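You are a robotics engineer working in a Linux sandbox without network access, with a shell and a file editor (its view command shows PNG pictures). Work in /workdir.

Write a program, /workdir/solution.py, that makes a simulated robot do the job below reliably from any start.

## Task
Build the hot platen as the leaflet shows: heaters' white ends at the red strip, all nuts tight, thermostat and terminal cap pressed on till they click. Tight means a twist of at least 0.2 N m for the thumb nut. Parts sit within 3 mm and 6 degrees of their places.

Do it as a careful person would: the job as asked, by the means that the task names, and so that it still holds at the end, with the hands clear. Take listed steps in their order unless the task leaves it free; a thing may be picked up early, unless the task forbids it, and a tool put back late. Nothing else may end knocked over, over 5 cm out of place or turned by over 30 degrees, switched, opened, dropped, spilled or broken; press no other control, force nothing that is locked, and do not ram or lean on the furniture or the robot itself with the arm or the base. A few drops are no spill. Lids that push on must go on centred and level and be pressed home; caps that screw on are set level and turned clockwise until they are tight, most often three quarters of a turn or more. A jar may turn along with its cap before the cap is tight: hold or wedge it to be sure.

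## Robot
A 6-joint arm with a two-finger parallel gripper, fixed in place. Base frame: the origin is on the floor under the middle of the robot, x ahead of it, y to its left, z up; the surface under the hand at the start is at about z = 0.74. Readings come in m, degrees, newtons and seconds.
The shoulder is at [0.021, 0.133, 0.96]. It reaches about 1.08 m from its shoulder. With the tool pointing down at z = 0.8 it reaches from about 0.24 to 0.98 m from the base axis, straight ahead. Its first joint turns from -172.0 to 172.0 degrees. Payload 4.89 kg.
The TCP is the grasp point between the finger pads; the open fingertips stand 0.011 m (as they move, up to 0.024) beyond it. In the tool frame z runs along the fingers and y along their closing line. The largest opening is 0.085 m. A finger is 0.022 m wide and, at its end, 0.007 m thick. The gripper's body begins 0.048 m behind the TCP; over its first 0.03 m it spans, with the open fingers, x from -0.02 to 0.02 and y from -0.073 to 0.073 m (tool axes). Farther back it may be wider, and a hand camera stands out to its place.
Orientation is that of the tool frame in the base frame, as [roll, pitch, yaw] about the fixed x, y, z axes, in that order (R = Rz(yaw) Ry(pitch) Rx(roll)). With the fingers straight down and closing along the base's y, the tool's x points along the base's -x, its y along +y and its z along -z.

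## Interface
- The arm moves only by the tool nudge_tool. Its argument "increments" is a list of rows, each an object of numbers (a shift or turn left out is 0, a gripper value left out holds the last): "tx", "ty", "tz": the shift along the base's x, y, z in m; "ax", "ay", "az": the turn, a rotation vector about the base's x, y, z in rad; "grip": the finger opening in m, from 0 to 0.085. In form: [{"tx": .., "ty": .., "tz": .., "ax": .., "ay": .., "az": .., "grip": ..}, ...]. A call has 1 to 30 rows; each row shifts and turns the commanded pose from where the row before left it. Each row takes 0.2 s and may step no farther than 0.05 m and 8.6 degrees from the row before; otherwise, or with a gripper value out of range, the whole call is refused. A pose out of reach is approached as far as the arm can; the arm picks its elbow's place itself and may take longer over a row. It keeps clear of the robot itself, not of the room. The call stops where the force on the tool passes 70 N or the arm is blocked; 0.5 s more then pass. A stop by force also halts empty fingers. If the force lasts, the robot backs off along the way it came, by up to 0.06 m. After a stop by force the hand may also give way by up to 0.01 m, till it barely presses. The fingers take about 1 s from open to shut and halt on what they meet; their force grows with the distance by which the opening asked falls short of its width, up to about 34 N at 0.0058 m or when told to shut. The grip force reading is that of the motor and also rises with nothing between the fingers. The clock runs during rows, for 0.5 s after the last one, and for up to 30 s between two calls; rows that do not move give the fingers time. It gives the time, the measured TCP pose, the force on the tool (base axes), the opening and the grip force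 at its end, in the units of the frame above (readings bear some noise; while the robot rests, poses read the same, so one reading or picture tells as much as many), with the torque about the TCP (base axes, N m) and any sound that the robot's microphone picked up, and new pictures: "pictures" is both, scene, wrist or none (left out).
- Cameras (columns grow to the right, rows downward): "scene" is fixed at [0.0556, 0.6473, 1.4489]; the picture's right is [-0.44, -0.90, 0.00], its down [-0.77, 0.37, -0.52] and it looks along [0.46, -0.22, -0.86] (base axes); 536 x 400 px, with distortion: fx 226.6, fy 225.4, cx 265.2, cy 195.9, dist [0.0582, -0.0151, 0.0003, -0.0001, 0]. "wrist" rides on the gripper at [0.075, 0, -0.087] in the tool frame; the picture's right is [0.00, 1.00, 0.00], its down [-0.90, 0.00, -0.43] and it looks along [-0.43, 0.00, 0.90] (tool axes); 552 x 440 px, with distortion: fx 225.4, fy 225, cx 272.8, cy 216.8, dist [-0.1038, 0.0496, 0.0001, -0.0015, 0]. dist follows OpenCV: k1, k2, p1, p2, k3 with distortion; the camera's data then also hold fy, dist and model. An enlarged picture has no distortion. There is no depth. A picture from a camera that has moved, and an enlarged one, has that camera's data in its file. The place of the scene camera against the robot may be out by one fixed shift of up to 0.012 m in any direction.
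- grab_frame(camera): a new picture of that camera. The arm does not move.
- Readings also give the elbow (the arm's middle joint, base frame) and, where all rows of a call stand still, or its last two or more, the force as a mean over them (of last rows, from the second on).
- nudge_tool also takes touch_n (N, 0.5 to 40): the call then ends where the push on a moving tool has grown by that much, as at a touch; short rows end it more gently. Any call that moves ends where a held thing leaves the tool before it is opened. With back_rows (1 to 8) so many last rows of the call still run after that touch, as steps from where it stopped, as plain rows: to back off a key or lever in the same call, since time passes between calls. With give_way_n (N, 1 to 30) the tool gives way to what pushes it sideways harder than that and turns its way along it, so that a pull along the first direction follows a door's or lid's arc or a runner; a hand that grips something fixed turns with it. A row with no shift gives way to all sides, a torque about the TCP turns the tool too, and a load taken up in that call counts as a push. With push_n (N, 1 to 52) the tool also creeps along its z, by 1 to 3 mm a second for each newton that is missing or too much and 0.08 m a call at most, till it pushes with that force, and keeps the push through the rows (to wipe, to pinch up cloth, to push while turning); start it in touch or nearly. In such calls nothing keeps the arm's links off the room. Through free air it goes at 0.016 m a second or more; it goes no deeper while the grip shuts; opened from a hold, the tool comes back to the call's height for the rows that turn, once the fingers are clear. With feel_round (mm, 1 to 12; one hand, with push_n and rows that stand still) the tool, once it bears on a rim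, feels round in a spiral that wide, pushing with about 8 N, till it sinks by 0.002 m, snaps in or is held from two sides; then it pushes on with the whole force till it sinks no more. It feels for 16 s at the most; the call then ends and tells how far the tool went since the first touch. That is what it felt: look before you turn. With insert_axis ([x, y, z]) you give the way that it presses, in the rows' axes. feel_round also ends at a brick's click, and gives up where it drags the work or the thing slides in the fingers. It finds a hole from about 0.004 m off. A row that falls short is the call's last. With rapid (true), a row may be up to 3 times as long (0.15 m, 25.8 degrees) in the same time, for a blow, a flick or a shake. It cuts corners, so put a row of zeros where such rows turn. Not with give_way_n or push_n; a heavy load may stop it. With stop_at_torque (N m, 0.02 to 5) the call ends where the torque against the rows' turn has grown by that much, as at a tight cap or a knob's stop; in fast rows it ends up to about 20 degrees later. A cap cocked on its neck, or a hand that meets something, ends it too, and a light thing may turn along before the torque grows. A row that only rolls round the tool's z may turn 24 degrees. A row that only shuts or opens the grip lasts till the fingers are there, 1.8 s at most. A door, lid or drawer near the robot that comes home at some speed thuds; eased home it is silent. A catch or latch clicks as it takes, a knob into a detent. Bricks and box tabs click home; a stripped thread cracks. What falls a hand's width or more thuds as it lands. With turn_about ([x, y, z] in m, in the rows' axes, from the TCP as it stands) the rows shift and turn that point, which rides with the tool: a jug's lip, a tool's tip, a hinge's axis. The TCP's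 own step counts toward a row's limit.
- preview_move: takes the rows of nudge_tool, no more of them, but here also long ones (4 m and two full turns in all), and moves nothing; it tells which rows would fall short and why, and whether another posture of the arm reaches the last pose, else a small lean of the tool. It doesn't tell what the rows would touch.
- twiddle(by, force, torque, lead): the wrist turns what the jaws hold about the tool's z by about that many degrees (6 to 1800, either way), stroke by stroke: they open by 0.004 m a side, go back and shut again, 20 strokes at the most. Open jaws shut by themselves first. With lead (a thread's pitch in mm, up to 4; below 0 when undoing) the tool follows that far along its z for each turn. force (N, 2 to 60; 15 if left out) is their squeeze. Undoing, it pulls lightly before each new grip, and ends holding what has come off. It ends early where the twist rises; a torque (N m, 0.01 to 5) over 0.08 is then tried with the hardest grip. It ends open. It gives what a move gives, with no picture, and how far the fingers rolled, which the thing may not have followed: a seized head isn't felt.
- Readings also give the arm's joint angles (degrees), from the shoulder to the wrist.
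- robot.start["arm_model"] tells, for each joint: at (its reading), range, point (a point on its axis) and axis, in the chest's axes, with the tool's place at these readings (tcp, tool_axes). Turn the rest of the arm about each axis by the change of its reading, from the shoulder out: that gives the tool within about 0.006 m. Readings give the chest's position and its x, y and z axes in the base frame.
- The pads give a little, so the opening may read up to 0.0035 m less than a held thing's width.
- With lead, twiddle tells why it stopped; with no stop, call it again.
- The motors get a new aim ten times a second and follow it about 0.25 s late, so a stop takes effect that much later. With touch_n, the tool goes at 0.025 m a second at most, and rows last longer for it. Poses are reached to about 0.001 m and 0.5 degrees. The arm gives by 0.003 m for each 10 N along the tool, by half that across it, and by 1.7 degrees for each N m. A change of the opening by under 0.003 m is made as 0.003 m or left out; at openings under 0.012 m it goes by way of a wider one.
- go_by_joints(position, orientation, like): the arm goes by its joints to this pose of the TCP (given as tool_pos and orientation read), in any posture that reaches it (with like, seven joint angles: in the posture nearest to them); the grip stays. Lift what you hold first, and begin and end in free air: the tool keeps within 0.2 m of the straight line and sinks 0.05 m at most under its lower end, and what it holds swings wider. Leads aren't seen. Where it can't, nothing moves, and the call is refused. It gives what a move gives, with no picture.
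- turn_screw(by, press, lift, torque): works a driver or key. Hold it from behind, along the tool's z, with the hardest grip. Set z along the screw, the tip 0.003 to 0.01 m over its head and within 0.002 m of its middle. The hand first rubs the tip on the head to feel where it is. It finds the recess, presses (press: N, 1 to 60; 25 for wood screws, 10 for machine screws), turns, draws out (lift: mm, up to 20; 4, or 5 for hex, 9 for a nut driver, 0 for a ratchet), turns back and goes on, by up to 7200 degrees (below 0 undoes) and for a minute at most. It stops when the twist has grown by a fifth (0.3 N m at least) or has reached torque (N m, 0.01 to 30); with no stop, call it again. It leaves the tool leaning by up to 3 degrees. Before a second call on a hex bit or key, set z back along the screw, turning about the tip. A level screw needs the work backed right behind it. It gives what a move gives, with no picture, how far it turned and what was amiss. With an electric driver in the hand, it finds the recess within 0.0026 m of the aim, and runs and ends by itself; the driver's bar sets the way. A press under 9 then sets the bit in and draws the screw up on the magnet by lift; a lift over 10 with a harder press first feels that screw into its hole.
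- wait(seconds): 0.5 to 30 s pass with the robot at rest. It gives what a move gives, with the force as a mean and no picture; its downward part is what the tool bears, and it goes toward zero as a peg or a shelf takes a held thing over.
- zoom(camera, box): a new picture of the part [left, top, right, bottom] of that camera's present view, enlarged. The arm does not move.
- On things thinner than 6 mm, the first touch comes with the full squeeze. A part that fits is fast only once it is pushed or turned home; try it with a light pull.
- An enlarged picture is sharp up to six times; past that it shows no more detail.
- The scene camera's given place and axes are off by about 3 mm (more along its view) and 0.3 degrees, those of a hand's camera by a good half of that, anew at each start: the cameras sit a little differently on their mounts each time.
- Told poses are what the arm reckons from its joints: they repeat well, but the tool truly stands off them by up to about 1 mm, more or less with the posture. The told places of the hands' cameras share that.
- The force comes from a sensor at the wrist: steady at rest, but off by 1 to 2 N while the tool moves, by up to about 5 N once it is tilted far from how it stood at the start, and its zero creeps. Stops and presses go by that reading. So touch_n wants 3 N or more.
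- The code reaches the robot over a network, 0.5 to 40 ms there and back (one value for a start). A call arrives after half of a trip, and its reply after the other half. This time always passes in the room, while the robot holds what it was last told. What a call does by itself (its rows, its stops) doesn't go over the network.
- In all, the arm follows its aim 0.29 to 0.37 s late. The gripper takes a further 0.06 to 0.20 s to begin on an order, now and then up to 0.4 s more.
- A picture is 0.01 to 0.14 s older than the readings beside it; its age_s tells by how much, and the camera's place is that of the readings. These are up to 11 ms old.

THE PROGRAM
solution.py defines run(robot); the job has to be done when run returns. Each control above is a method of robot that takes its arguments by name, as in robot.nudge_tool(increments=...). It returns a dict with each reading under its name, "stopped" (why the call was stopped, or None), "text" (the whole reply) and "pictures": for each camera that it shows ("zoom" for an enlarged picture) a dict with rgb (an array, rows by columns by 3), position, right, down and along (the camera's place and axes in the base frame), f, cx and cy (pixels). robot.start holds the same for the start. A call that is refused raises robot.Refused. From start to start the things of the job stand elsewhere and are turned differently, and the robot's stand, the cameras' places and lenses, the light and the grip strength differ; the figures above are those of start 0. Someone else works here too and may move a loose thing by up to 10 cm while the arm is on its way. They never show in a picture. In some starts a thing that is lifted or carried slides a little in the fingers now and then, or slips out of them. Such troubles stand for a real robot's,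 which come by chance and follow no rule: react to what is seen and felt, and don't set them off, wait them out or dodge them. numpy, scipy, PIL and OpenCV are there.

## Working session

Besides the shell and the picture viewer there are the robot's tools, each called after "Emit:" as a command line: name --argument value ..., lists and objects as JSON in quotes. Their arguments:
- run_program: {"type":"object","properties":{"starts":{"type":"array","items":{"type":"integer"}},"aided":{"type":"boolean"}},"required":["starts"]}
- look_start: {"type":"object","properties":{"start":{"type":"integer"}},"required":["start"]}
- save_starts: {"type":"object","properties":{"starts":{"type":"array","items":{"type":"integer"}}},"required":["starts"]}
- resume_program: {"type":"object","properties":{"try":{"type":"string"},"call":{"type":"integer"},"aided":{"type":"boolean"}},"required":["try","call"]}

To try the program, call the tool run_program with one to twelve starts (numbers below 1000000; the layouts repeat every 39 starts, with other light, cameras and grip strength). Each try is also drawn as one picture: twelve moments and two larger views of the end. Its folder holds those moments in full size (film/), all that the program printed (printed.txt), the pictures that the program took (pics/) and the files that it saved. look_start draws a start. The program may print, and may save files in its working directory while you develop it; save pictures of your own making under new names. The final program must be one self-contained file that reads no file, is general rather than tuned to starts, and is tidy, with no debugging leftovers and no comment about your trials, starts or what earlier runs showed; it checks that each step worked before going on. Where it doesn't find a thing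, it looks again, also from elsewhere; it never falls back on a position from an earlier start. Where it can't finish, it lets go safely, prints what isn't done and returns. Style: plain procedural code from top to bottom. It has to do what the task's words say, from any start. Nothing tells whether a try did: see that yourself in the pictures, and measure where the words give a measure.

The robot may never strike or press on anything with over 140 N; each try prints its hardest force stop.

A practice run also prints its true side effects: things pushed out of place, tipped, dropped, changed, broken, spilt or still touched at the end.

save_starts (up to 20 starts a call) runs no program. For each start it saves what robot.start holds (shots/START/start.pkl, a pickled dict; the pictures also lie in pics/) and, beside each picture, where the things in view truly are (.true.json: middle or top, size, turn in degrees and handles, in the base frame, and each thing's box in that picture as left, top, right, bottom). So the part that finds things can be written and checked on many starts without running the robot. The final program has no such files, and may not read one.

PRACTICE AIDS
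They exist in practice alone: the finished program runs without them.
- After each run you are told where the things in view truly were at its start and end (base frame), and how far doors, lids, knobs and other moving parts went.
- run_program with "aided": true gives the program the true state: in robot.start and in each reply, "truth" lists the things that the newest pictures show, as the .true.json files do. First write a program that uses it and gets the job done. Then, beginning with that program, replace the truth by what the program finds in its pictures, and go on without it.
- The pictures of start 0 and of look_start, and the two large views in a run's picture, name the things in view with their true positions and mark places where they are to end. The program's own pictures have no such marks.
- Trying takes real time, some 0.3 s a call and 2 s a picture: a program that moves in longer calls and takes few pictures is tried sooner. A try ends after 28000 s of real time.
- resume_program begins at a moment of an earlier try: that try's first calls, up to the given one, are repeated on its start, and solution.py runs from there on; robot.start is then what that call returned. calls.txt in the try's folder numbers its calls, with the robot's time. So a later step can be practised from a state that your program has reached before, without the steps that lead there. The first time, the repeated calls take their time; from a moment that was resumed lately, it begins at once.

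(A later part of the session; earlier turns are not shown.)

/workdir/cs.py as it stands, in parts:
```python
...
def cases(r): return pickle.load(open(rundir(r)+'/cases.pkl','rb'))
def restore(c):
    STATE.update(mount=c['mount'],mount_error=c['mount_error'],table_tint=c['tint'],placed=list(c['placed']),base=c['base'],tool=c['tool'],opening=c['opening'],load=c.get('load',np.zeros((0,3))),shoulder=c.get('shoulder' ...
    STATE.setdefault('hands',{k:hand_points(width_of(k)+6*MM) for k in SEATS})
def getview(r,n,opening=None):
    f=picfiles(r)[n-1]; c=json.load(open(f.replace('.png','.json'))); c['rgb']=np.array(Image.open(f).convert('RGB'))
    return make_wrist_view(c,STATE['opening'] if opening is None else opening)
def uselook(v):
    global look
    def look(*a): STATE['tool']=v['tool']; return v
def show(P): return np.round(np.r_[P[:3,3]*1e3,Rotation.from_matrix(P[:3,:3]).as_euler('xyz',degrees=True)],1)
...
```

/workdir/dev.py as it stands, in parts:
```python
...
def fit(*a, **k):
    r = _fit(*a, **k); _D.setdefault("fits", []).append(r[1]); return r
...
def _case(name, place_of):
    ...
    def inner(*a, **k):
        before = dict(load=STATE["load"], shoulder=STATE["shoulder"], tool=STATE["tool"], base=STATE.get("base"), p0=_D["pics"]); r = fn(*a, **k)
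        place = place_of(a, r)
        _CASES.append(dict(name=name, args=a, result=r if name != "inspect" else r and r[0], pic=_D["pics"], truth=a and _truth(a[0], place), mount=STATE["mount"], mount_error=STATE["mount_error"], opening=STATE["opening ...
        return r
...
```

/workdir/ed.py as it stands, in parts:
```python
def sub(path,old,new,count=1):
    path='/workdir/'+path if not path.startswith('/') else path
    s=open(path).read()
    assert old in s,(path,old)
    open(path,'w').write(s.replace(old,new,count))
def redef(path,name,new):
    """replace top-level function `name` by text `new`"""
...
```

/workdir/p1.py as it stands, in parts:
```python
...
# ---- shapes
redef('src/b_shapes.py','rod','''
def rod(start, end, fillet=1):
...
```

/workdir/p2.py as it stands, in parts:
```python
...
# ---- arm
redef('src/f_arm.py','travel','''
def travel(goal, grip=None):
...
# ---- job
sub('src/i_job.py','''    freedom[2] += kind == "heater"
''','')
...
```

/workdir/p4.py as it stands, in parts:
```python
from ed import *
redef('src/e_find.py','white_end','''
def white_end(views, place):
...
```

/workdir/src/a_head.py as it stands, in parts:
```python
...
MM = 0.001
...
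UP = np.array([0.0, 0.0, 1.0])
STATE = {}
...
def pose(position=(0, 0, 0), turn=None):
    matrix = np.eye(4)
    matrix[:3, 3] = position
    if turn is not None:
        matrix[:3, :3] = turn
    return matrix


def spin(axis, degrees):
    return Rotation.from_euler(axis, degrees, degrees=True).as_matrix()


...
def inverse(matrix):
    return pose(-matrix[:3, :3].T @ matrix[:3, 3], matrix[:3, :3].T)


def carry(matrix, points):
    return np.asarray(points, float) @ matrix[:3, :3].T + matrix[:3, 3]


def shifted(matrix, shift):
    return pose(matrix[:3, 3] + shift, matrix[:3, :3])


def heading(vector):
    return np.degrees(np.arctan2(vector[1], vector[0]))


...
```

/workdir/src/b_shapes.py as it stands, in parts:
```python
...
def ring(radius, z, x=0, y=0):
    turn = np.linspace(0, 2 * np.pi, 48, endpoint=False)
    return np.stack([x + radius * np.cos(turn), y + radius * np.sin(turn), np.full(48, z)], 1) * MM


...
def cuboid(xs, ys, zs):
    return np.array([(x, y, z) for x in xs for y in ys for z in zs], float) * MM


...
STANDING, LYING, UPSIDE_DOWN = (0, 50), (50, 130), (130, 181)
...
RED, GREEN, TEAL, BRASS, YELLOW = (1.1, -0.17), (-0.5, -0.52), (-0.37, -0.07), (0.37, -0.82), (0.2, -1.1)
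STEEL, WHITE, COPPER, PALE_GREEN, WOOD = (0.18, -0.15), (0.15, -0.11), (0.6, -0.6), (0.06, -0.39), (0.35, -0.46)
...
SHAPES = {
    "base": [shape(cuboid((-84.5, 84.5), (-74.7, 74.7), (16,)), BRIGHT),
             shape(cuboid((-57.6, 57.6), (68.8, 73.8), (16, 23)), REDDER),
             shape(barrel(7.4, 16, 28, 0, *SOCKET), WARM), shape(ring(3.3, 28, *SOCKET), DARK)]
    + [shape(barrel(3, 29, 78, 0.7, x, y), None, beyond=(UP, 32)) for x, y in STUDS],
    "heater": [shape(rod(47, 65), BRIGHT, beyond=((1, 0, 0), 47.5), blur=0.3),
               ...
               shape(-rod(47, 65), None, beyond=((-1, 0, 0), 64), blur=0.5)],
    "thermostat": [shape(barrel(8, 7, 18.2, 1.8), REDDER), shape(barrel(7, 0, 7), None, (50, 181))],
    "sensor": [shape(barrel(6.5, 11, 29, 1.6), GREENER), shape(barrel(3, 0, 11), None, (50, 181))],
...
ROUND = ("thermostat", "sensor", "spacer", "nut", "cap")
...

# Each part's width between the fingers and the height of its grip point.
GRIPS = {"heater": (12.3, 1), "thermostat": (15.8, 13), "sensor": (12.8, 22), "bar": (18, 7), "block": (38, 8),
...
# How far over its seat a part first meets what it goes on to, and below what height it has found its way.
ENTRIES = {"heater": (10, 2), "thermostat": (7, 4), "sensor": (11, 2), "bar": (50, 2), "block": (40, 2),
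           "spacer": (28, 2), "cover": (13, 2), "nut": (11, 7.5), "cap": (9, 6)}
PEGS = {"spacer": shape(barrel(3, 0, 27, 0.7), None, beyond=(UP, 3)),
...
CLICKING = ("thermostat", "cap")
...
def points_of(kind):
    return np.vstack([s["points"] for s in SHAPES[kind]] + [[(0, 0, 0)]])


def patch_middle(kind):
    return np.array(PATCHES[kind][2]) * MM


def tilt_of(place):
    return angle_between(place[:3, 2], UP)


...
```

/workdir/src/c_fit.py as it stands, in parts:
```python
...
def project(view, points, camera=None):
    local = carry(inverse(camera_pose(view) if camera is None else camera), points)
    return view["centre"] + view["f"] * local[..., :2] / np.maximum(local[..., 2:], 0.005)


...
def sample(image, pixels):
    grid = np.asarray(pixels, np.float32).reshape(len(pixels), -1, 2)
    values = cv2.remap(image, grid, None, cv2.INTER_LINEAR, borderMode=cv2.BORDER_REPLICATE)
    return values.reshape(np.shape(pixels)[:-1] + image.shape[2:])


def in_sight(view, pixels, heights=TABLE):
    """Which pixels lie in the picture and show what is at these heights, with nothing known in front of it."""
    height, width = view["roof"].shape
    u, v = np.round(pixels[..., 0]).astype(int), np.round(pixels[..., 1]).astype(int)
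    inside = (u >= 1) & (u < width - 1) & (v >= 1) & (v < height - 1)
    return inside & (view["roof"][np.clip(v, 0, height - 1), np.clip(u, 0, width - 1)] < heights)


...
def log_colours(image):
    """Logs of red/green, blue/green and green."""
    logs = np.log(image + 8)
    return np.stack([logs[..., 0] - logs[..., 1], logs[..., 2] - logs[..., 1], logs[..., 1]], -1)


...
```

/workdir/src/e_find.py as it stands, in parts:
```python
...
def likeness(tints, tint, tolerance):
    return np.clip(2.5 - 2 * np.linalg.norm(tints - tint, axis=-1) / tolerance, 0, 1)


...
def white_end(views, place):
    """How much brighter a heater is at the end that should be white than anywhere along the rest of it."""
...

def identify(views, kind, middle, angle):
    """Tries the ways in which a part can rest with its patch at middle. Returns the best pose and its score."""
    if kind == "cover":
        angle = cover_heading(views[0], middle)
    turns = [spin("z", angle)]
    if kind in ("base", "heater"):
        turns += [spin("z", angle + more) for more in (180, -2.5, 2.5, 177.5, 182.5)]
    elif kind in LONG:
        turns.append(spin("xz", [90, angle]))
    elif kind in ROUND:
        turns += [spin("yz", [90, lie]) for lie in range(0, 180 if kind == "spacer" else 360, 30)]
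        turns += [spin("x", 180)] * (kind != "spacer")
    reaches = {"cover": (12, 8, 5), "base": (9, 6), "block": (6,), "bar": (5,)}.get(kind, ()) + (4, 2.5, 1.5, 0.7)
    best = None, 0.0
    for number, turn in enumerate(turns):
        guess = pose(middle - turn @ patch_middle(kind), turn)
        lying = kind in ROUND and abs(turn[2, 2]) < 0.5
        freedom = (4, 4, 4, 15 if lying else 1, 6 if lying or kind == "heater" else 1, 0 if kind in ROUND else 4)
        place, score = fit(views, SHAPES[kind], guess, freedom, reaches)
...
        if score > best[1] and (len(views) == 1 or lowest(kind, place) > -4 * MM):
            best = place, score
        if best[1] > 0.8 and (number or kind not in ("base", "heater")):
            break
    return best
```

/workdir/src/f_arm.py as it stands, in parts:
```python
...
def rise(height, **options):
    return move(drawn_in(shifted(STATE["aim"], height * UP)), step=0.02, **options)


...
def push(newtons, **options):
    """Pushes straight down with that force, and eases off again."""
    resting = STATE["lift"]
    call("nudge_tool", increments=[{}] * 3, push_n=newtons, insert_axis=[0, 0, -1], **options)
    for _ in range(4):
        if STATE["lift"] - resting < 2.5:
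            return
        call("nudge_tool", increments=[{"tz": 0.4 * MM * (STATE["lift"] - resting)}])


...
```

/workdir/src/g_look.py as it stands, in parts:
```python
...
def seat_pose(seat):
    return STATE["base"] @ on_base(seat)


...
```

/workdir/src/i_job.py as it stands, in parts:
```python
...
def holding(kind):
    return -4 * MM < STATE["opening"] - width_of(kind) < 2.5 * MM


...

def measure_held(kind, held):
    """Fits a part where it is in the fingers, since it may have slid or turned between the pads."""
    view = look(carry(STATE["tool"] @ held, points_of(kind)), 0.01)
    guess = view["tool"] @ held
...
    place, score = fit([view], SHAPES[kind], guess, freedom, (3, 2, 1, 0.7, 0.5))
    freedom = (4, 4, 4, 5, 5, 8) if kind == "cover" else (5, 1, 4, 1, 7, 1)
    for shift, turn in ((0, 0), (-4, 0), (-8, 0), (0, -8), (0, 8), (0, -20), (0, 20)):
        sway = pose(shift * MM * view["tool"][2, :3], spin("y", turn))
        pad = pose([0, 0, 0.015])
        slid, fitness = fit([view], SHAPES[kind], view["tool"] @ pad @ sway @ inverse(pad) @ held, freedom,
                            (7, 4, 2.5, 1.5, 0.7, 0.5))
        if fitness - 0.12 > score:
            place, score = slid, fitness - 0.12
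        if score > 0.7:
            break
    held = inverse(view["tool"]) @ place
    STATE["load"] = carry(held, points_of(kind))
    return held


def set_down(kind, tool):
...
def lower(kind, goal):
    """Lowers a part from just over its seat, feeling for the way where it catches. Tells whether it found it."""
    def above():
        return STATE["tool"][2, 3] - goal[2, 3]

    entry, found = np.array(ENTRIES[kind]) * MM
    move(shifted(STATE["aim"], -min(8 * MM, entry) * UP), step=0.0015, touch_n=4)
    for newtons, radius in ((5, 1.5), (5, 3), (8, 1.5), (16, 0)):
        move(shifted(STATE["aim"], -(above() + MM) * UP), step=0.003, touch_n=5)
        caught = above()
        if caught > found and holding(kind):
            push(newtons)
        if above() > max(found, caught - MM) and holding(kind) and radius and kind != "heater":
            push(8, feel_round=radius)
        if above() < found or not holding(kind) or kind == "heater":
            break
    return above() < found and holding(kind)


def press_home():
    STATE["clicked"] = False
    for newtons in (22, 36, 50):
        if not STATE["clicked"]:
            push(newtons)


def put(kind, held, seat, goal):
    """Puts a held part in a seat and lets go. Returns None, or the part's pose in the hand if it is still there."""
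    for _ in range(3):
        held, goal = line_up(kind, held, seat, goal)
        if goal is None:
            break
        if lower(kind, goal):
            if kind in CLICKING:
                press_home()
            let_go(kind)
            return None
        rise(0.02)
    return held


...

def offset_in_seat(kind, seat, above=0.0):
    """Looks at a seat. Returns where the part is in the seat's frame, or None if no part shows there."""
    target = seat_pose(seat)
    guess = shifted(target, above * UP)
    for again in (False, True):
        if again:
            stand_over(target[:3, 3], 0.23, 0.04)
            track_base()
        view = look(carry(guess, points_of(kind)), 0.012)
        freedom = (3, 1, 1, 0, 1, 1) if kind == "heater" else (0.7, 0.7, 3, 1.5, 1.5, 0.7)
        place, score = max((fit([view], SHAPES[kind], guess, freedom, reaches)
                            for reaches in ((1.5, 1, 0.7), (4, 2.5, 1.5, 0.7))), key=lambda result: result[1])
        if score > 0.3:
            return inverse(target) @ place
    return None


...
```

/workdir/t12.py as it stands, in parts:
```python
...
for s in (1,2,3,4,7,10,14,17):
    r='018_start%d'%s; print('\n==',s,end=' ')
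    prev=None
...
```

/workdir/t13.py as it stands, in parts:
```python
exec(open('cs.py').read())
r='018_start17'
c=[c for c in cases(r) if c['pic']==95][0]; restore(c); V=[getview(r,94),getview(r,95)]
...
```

View /workdir/pics/m1.png

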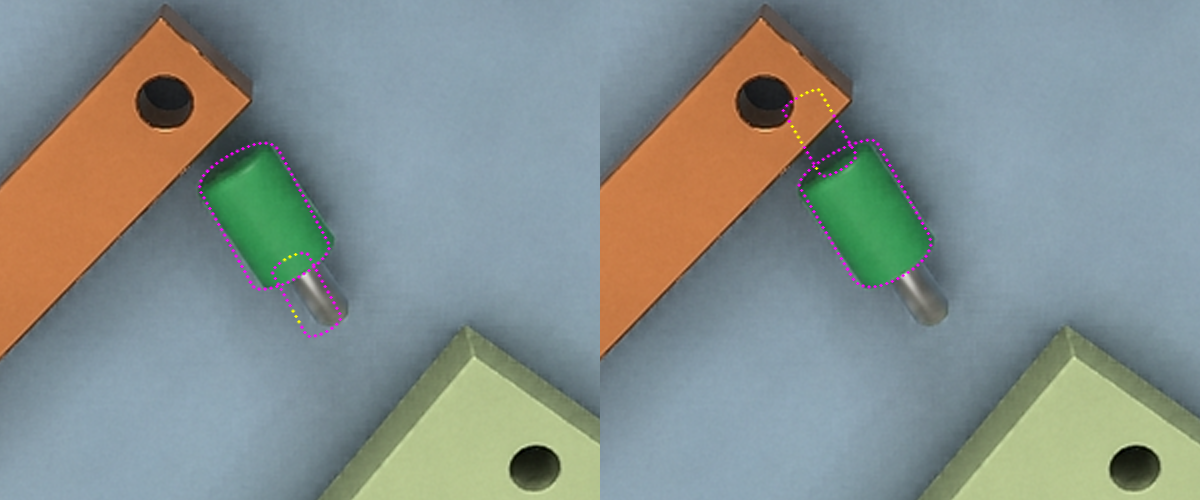

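```bash
cd /workdir && cat > p5.py <<'E'
from ed import *
sub('src/b_shapes.py','''# Each part's width between''','''# Spots that tell a part's ends apart, with their tint and how far that may be off: when it stands, and else.
MARKS = {"thermostat": ((ring(4, 18), RED, 0.7), (cuboid((-3, 3), (-3, 3), (2, 3, 4)), STEEL, 0.17)),
         "sensor": ((ring(1.5, 29), GREEN, 0.5), (cuboid((0,), (0,), range(2, 9)), STEEL, 0.17))}

# Each part's width between''')
sub('src/b_shapes.py','''ENTRIES = {"heater": (10, 2), "thermostat": (7, 4), "sensor": (11, 2), "bar": (50, 2), "block": (40, 2),
           "spacer": (28, 2), "cover": (13, 2), "nut": (11, 7.5), "cap": (9, 6)}''','''ENTRIES = {"heater": (10, 4.5), "thermostat": (7, 4), "sensor": (11, 5), "bar": (50, 8), "block": (40, 8),
           "spacer": (28, 7), "cover": (13, 5), "nut": (11, 7.8), "cap": (9, 5)}''')
sub('src/e_find.py','''def identify(views''','''def marks_score(views, kind, place):
    """About zero if a part is that way round, and about -0.3 if the marks on its ends do not show."""
    if kind == "heater":
        return white_end(views, place) - 0.3
    if kind not in MARKS:
        return 0
    spots, tint, tolerance = MARKS[kind][int(tilt_of(place) > STANDING[1])]
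    shown = [(view, project(view, carry(place, spots))) for view in views]
    tints = np.vstack([log_colours(sample(view["image"], pixels))[in_sight(view, pixels), :2] for view, pixels in shown])
    return 0.3 * (np.mean(likeness(tints - STATE["table_tint"], tint, tolerance)) - 1) if len(tints) else -0.1


def identify(views''')
sub('src/e_find.py','''        score += white_end(views, place) - 0.3 if kind == "heater" else -0.12 * (turn[2, 2] < 0.5)
''','''        score += marks_score(views, kind, place) - 0.1 * (turn[2, 2] < 0.5)
''')
sub('src/e_find.py','else 360, 30)]','else 360, 20)]')
sub('src/e_find.py','''        if best[1] > 0.8 and (number or kind not in ("base", "heater")):
''','''        if best[1] > 0.8 and number == (kind in ("base", "heater")):
''')
redef('src/i_job.py','measure_held','''
def measure_held(kind, held):
    """Fits a part where it is in the fingers, since it may have slid down or turned between the pads."""
    view = look(carry(STATE["tool"] @ held, points_of(kind)), 0.01)
    guess = view["tool"] @ held
    freedom = (1.5, 1, 0.5, 0.7, 0.7, 0 if kind in ROUND else 2)
    place, score = fit([view], SHAPES[kind], guess, freedom, (3, 2, 1, 0.7, 0.5))
    freedom = (4, 4, 4, 5, 5, 8) if kind == "cover" else (1, 1, 4, 1, 2, 1) if kind in ROUND else (4, 1, 4, 1, 7, 1)
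    for drop, turn in ((0, 0), (4, 0), (8, 0), (0, -8), (0, 8), (0, -20), (0, 20))[:3 if kind in ROUND else None]:
        pads = view["tool"] @ pose([0, 0, 0.015])
        sway = pads @ pose(turn=spin("y", turn)) @ inverse(pads)
        slid, fitness = fit([view], SHAPES[kind], shifted(sway @ guess, -drop * MM * UP), freedom,
                            (7, 4, 2.5, 1.5, 0.7, 0.5))
        if fitness - 0.12 > score and (slid[2, 3] < guess[2, 3] + MM or kind not in ROUND):
            place, score = slid, fitness - 0.12
        if score > 0.7:
            break
    held = inverse(view["tool"]) @ place
    STATE["load"] = carry(held, points_of(kind))
    return held
''')
sub('src/i_job.py','''        if caught > found and holding(kind):
            push(newtons)''','''        if caught > 2 * MM and holding(kind):
            push(newtons)''')
redef('src/i_job.py','press_home','''
def press_home(*forces):
    """Pushes harder and harder till there is a click."""
    for newtons in forces:
        push(newtons)
        if STATE["clicked"]:
            return
''')
sub('src/i_job.py','''        if lower(kind, goal):
            if kind in CLICKING:
                press_home()
''','''        STATE["clicked"] = False
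        if lower(kind, goal) or (kind in CLICKING and STATE["clicked"]):
            if kind in CLICKING:
                press_home(20, 32)
''')
sub('src/i_job.py','''    press_home()
    rise(0.045)''','''    press_home(25, 38, 52)
    rise(0.045)''')
sub('src/f_arm.py','increments=[{}] * 3, push_n','increments=[{}] * (3 if newtons < 10 else 6), push_n')
sub('src/i_job.py','''        if score > 0.3:
            return inverse(target) @ place''','''        if score > 0.3 and marks_score([view], kind, place) > -0.18:
            return inverse(target) @ place''')
E
python p5.py; cat > t14.py <<'E'
exec(open('cs.py').read())
r='018_start17'
c=[c for c in cases(r) if c['pic']==95][0]; restore(c); V=[getview(r,94),getview(r,95)]
m=carry(c['result'],patch_middle('sensor'))
for W in (V,V[:1]):
    P,s=identify(W,'sensor',m,0); print(show(P),heading(P[:3,2]),s,marks_score(W,'sensor',P))
import collections
E=collections.defaultdict(list)
for s in (1,2,3,4,7,10,14,17):
    r='018_start%d'%s
    for c in cases(r):
        k=c['args'][0] if c['args'] else None
        if c['name']=='offset_in_seat' and k in('heater','sensor','thermostat') and c['result'] is not None:
            restore(c); STATE['base']=c['base_after']; E[k+' seat'].append(marks_score([getview(r,c['pic'])],k,seat_pose(c['args'][1])@c['result']))
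        if c['name']=='inspect' and k in('sensor','thermostat') and c['result'] is not None:
            restore(c); E[k].append(marks_score([getview(r,c['pic']-1),getview(r,c['pic'])],k,c['result']))
        if c['name']=='measure_held' and k in ROUND:
            restore(c); uselook(getview(r,c['pic'])); h=measure_held(*c['args']); d=show(inverse(c['args'][1])@h)
            if np.abs(d).max()>1.2: print(s,c['pic'],k,d)
for k in E: print(k,np.array(E[k]))
E
python t14.py
```

```text
[232.5 540.2 745.1   3.2  88.9  16.8] 13.630579096965223 0.755028224120194 0.0
[ 232.5  539.8  746.8 -177.4   89.2 -162.6] 14.897170316629662 0.7918918918918919 0.0
heater seat [0.15 0.15 0.15 0.15 0.13 0.14 0.15 0.15 0.15 0.15 0.05 0.08 0.05 0.13 0.1  0.11 0.15 0.15 0.1  0.07 0.14 0.15 0.15 0.15 0.14 0.15 0.05 0.03 0.04 0.01]
thermostat [0. 0. 0. 0. 0. 0. 0.]
thermostat seat [0. 0. 0. 0. 0. 0. 0.]
sensor [ 0.    0.    0.    0.    0.    0.   -0.25]
sensor seat [ 0.    0.    0.    0.    0.    0.   -0.02]
```

```bash
cd /workdir && ls && wc -l src/*.py && cat build.sh
```

```text
__pycache__
ba0.py
build.sh
cs.py
dev.py
ed.py
exp1.py
exp2.py
exp3.py
exp_head.py
geo.py
lg.sh
lib0.py
meas.py
meas2.py
mont.py
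mount1.npy
off.py
p1.py
p2.py
p3.py
p4.py
p5.py
pics
pm.py
runs
shots
sm.py
solution.py
src
src_v1
start0
stop_nut.py
t1.py
t10.py
t11.py
t12.py
t13.py
t14.py
t2.py
t3.py
t4.py
t5.py
t6.py
t7.py
t8.py
t9.py
   70 src/a_head.py
  156 src/b_shapes.py
  166 src/c_fit.py
   17 src/d_view.py
  151 src/e_find.py
  174 src/f_arm.py
  248 src/g_look.py
  169 src/h_plan.py
  337 src/i_job.py
 1488 total
#!/bin/bash
cd /workdir
cat src/*.py > solution.py
for extra in "$@"; do cat $extra.py >> solution.py; done
python -m py_compile solution.py && wc -l solution.py
```

```bash
cd /workdir && cat src/a_*.py src/b_*.py
```

```text
"""Builds the hot platen: heaters, thermostat, sensor, bars, blocks, spacers, cover, nuts, cap."""
from itertools import product

import cv2
import numpy as np
from scipy import ndimage
from scipy.spatial.transform import Rotation

MM = 0.001
TABLE = 0.74
UP = np.array([0.0, 0.0, 1.0])
STATE = {}


# ---------------------------------------------------------------- poses (4 x 4 matrices)

def pose(position=(0, 0, 0), turn=None):
    matrix = np.eye(4)
    matrix[:3, 3] = position
    if turn is not None:
        matrix[:3, :3] = turn
    return matrix


def spin(axis, degrees):
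    return Rotation.from_euler(axis, degrees, degrees=True).as_matrix()


def twist(six):
    """The pose of a shift (first three) and a rotation vector (last three)."""
    return pose(six[:3], cv2.Rodrigues(np.array(six[3:6], float))[0])


def inverse(matrix):
    return pose(-matrix[:3, :3].T @ matrix[:3, 3], matrix[:3, :3].T)


def carry(matrix, points):
    return np.asarray(points, float) @ matrix[:3, :3].T + matrix[:3, 3]


def shifted(matrix, shift):
    return pose(matrix[:3, 3] + shift, matrix[:3, :3])


def heading(vector):
    return np.degrees(np.arctan2(vector[1], vector[0]))


def towards(degrees):
    return np.array([np.cos(np.radians(degrees)), np.sin(np.radians(degrees)), 0])


def unit(vector):
    return vector / np.linalg.norm(vector)


def angle_between(a, b):
    return np.degrees(np.arccos(np.clip(unit(a) @ unit(b), -1, 1)))


def apart(a, b):
    """The level distance between two points."""
    return np.linalg.norm((a - b)[:2])


def among(point, others):
    return any(apart(point, other) < 0.015 for other in others)


# ---------------------------------------------------------------- shapes of the parts (given in mm)

def ring(radius, z, x=0, y=0):
    turn = np.linspace(0, 2 * np.pi, 48, endpoint=False)
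    return np.stack([x + radius * np.cos(turn), y + radius * np.sin(turn), np.full(48, z)], 1) * MM


def barrel(radius, low, high, fillet=0, x=0, y=0):
    """An upright cylinder whose top edge is rounded."""
    top = [ring(radius - fillet * (1 - np.cos(a)), high - fillet * (1 - np.sin(a)), x, y)
           for a in np.linspace(0, np.pi / 2, 4 if fillet else 1)]
    return np.vstack([ring(radius, low, x, y)] + top)


def cuboid(xs, ys, zs):
    return np.array([(x, y, z) for x in xs for y in ys for z in zs], float) * MM


def rod(start, end, fillet=1):
    """A length of a heater, along x."""
    return barrel(6.2, start, end, fillet) @ spin("y", 90).T


STANDING, LYING, UPSIDE_DOWN = (0, 50), (50, 130), (130, 181)
# Weights of red, green and blue by which the inside of a shape is higher than the outside.
BRIGHT, DARK, WARM, LEAFY = (0.7, 0.3, 0), (-0.5, -0.5, 0), (1, 0, -1), (0, 1, -1)
REDDER, GREENER, COOL = (1, -0.5, -0.5), (-0.5, 1, -0.5), (-1, 0.5, 0.5)
# Tints: the logs of red/green and blue/green, less those of the table.
RED, GREEN, TEAL, BRASS, YELLOW = (1.1, -0.17), (-0.5, -0.52), (-0.37, -0.07), (0.37, -0.82), (0.2, -1.1)
STEEL, WHITE, COPPER, PALE_GREEN, WOOD = (0.18, -0.15), (0.15, -0.11), (0.6, -0.6), (0.06, -0.39), (0.35, -0.46)


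def shape(points, colour, tilts=(0, 181), beyond=(UP, -99), blur=0.1):
    """A convex outline that shows at these tilts of its part, and beyond a plane (normal, distance).

    Colour None takes any edge; blur is how much wider or narrower the outline may seem.
    """
    return {"points": points, "colour": colour, "tilts": tilts, "beyond": beyond, "blur": blur * MM}


def holed_slab(half_width, top, colour):
    holes = [shape(ring(3.9, top, x=x), tuple(-c for c in colour), STANDING) for x in (-72, 72)]
    return holes + [shape(cuboid((-80.8, 80.8), (-half_width, half_width), (top,)), colour, STANDING),
                    shape(cuboid((-80.8, 80.8), (half_width,), (0, top)), colour, LYING)]


STUDS = [(-72, 52), (72, -52), (72, 52), (-72, -52)]
SOCKET, POST, TERMINAL = (0, -20), (0, 20), (0, 55)

# A part's origin is the middle of its foot, with z up. The base's y points to the red strip, the cover's y to its
# terminal. A heater's origin is its middle, and its x points to the white end.
SHAPES = {
    "base": [shape(cuboid((-84.5, 84.5), (-74.7, 74.7), (16,)), BRIGHT),
             shape(cuboid((-57.6, 57.6), (68.8, 73.8), (16, 23)), REDDER),
             shape(barrel(7.4, 16, 28, 0, *SOCKET), WARM), shape(ring(3.3, 28, *SOCKET), DARK)]
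    + [shape(barrel(3, 29, 78, 0.7, x, y), None, beyond=(UP, 32)) for x, y in STUDS],
    "heater": [shape(rod(47, 65), BRIGHT, beyond=((1, 0, 0), 47.5), blur=0.3),
               shape(rod(47, 47, 0), None, beyond=(UP, 2.5)), shape(rod(-64.7, 64.7, 0), STEEL, blur=0.5),
               shape(-rod(47, 65), None, beyond=((-1, 0, 0), 64), blur=0.5)],
    "thermostat": [shape(barrel(8, 7, 18.2, 1.8), REDDER), shape(barrel(7, 0, 7), None, (50, 181))],
    "sensor": [shape(barrel(6.5, 11, 29, 1.6), GREENER), shape(barrel(3, 0, 11), None, (50, 181))],
    "bar": holed_slab(8.9, 10, WARM),
    "block": holed_slab(18.9, 12, LEAFY),
    "spacer": [shape(ring(8, 14), BRIGHT, STANDING), shape(ring(3.5, 14), DARK, STANDING),
               shape(barrel(8, 0, 14), WARM)],
    "cover": [shape(cuboid((-89.8, 89.8), (-79.9, 79.9), (27,)), BRIGHT), shape(barrel(16.8, 27, 55, 1.9), COOL),
              shape(barrel(6.7, 32, 40, 0.8, *TERMINAL), WARM)] + [shape(ring(3.9, 27, x, y), DARK) for x, y in STUDS],
    "nut": [shape(barrel(12.7, 5, 15), WARM), shape(ring(3.3, 15), DARK, STANDING),
            shape(ring(3.3, 0), DARK, UPSIDE_DOWN), shape(barrel(7, 0, 5), None, (50, 181))],
    "cap": [shape(barrel(11.9, 0, 18, 2.7), DARK)],
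}
ROUND = ("thermostat", "sensor", "spacer", "nut", "cap")
LONG = ("heater", "bar", "block")

# The patch by which a part is spotted: its tint, how far that may be off, its middle, its half length and width.
PATCHES = {
    "base": (RED, 0.55, (0, 71.3, 20), (57, 3)),
    "heater": (STEEL, 0.12, (0, 0, 0), (63, 5)),
    "thermostat": (RED, 0.55, (0, 0, 13), (7, 7)),
    "sensor": (GREEN, 0.4, (0, 0, 20), (6, 6)),
    "bar": (COPPER, 0.17, (0, 0, 5), (79, 8)),
    "block": (PALE_GREEN, 0.15, (0, 0, 6), (79, 18)),
    "spacer": (WHITE, 0.11, (0, 0, 7), (7, 7)),
    "cover": (TEAL, 0.2, (0, 0, 43), (16, 16)),
    "nut": (BRASS, 0.25, (0, 0, 10), (11, 11)),
    "cap": (WHITE, 0.2, (0, 0, 9), (11, 11)),
}

# Spots that tell a part's ends apart, with their tint and how far that may be off: when it stands, and else.
MARKS = {"thermostat": ((ring(4, 18), RED, 0.7), (cuboid((-3, 3), (-3, 3), (2, 3, 4)), STEEL, 0.17)),
         "sensor": ((ring(1.5, 29), GREEN, 0.5), (cuboid((0,), (0,), range(2, 9)), STEEL, 0.17))}

# Each part's width between the fingers and the height of its grip point.
GRIPS = {"heater": (12.3, 1), "thermostat": (15.8, 13), "sensor": (12.8, 22), "bar": (18, 7), "block": (38, 8),
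         "spacer": (15.6, 8), "cover": (34, 40), "nut": (25, 11), "cap": (23.8, 10)}

# The leaflet's steps in their order, with the seats on the base (x, y, z, turn).
SEATS = {
    "heater": [(x, 0, 22.2, 90) for x in (-17.6, 17.6, -46.8, 46.8)],
    "thermostat": [(*POST, 26, 0)],
    "sensor": [(*SOCKET, 17, 0)],
    "bar": [(0, y, 28.6, 0) for y in (52, -52)],
    "block": [(0, y, 38.8, 0) for y in (52, -52)],
    "spacer": [(x, y, 51, 0) for x, y in STUDS],
    "cover": [(0, 0, 41, 0)],
    "nut": [(x, y, 68, 0) for x, y in STUDS],
    "cap": [(*TERMINAL, 73, 0)],
}
# How far over its seat a part first meets what it goes on to, and below what height it has found its way.
ENTRIES = {"heater": (10, 4.5), "thermostat": (7, 4), "sensor": (11, 5), "bar": (50, 8), "block": (40, 8),
           "spacer": (28, 7), "cover": (13, 5), "nut": (11, 7.8), "cap": (9, 5)}
PEGS = {"spacer": shape(barrel(3, 0, 27, 0.7), None, beyond=(UP, 3)),
        "nut": shape(barrel(3, 0, 10, 0.7), None, beyond=(UP, 2)), "cap": shape(barrel(6.7, 0, 8, 0.8), WARM)}
CLICKING = ("thermostat", "cap")
NUT_TORQUE = 0.3

# What the hand has to keep clear of on the bare base.
BASE_SOLIDS = ([cuboid((-85, 85), (-75, 75), (16,)), ring(7.4, 28, *SOCKET), ring(8, 26, *POST), ring(3, 32, *POST)]
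               + [cuboid((-58, 58), (31 * side, 74 * side), (25,)) for side in (-1, 1)]
               + [ring(6, 79, x, y) for x, y in STUDS])


def width_of(kind):
    return GRIPS[kind][0] * MM


def points_of(kind):
    return np.vstack([s["points"] for s in SHAPES[kind]] + [[(0, 0, 0)]])


def patch_middle(kind):
    return np.array(PATCHES[kind][2]) * MM


def tilt_of(place):
    return angle_between(place[:3, 2], UP)


def finger_reach(opening):
    """How far the fingertips stand beyond the TCP."""
    return np.interp(opening, [0, 0.016, 0.03, 0.04, 0.05, 0.07, 0.085], [24.2, 24.4, 24, 22.9, 21.3, 16.5, 11.1]) * MM


def hand_pieces(opening):
    """Convex pieces that cover the fingers, their links and the gripper's body, in the tool frame."""
    half, tip = opening / 2 / MM, finger_reach(opening) / MM
    pieces = [cuboid((-20, 20), (-45, 45), (-75, -47))]
    for side in (np.array([1, 1, 1]), np.array([1, -1, 1])):
        pieces.append(cuboid((-11, 11), (half + 0.3, half + 7.5), (tip - 38, tip)) * side)
        pieces.append(np.vstack([cuboid((-8, 8), (half + 5, half + 12), (tip - 3,)),
                                 cuboid((-8, 8), (half + 5, half + 17), (tip - 15, tip - 40))]) * side)
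        pieces.append(np.vstack([cuboid((-19, 19), (half + 2, half + 19), (tip - 32,)),
                                 cuboid((-19, 19), (min(half + 2, 8), half + 40), (-47,))]) * side)
    return pieces
```

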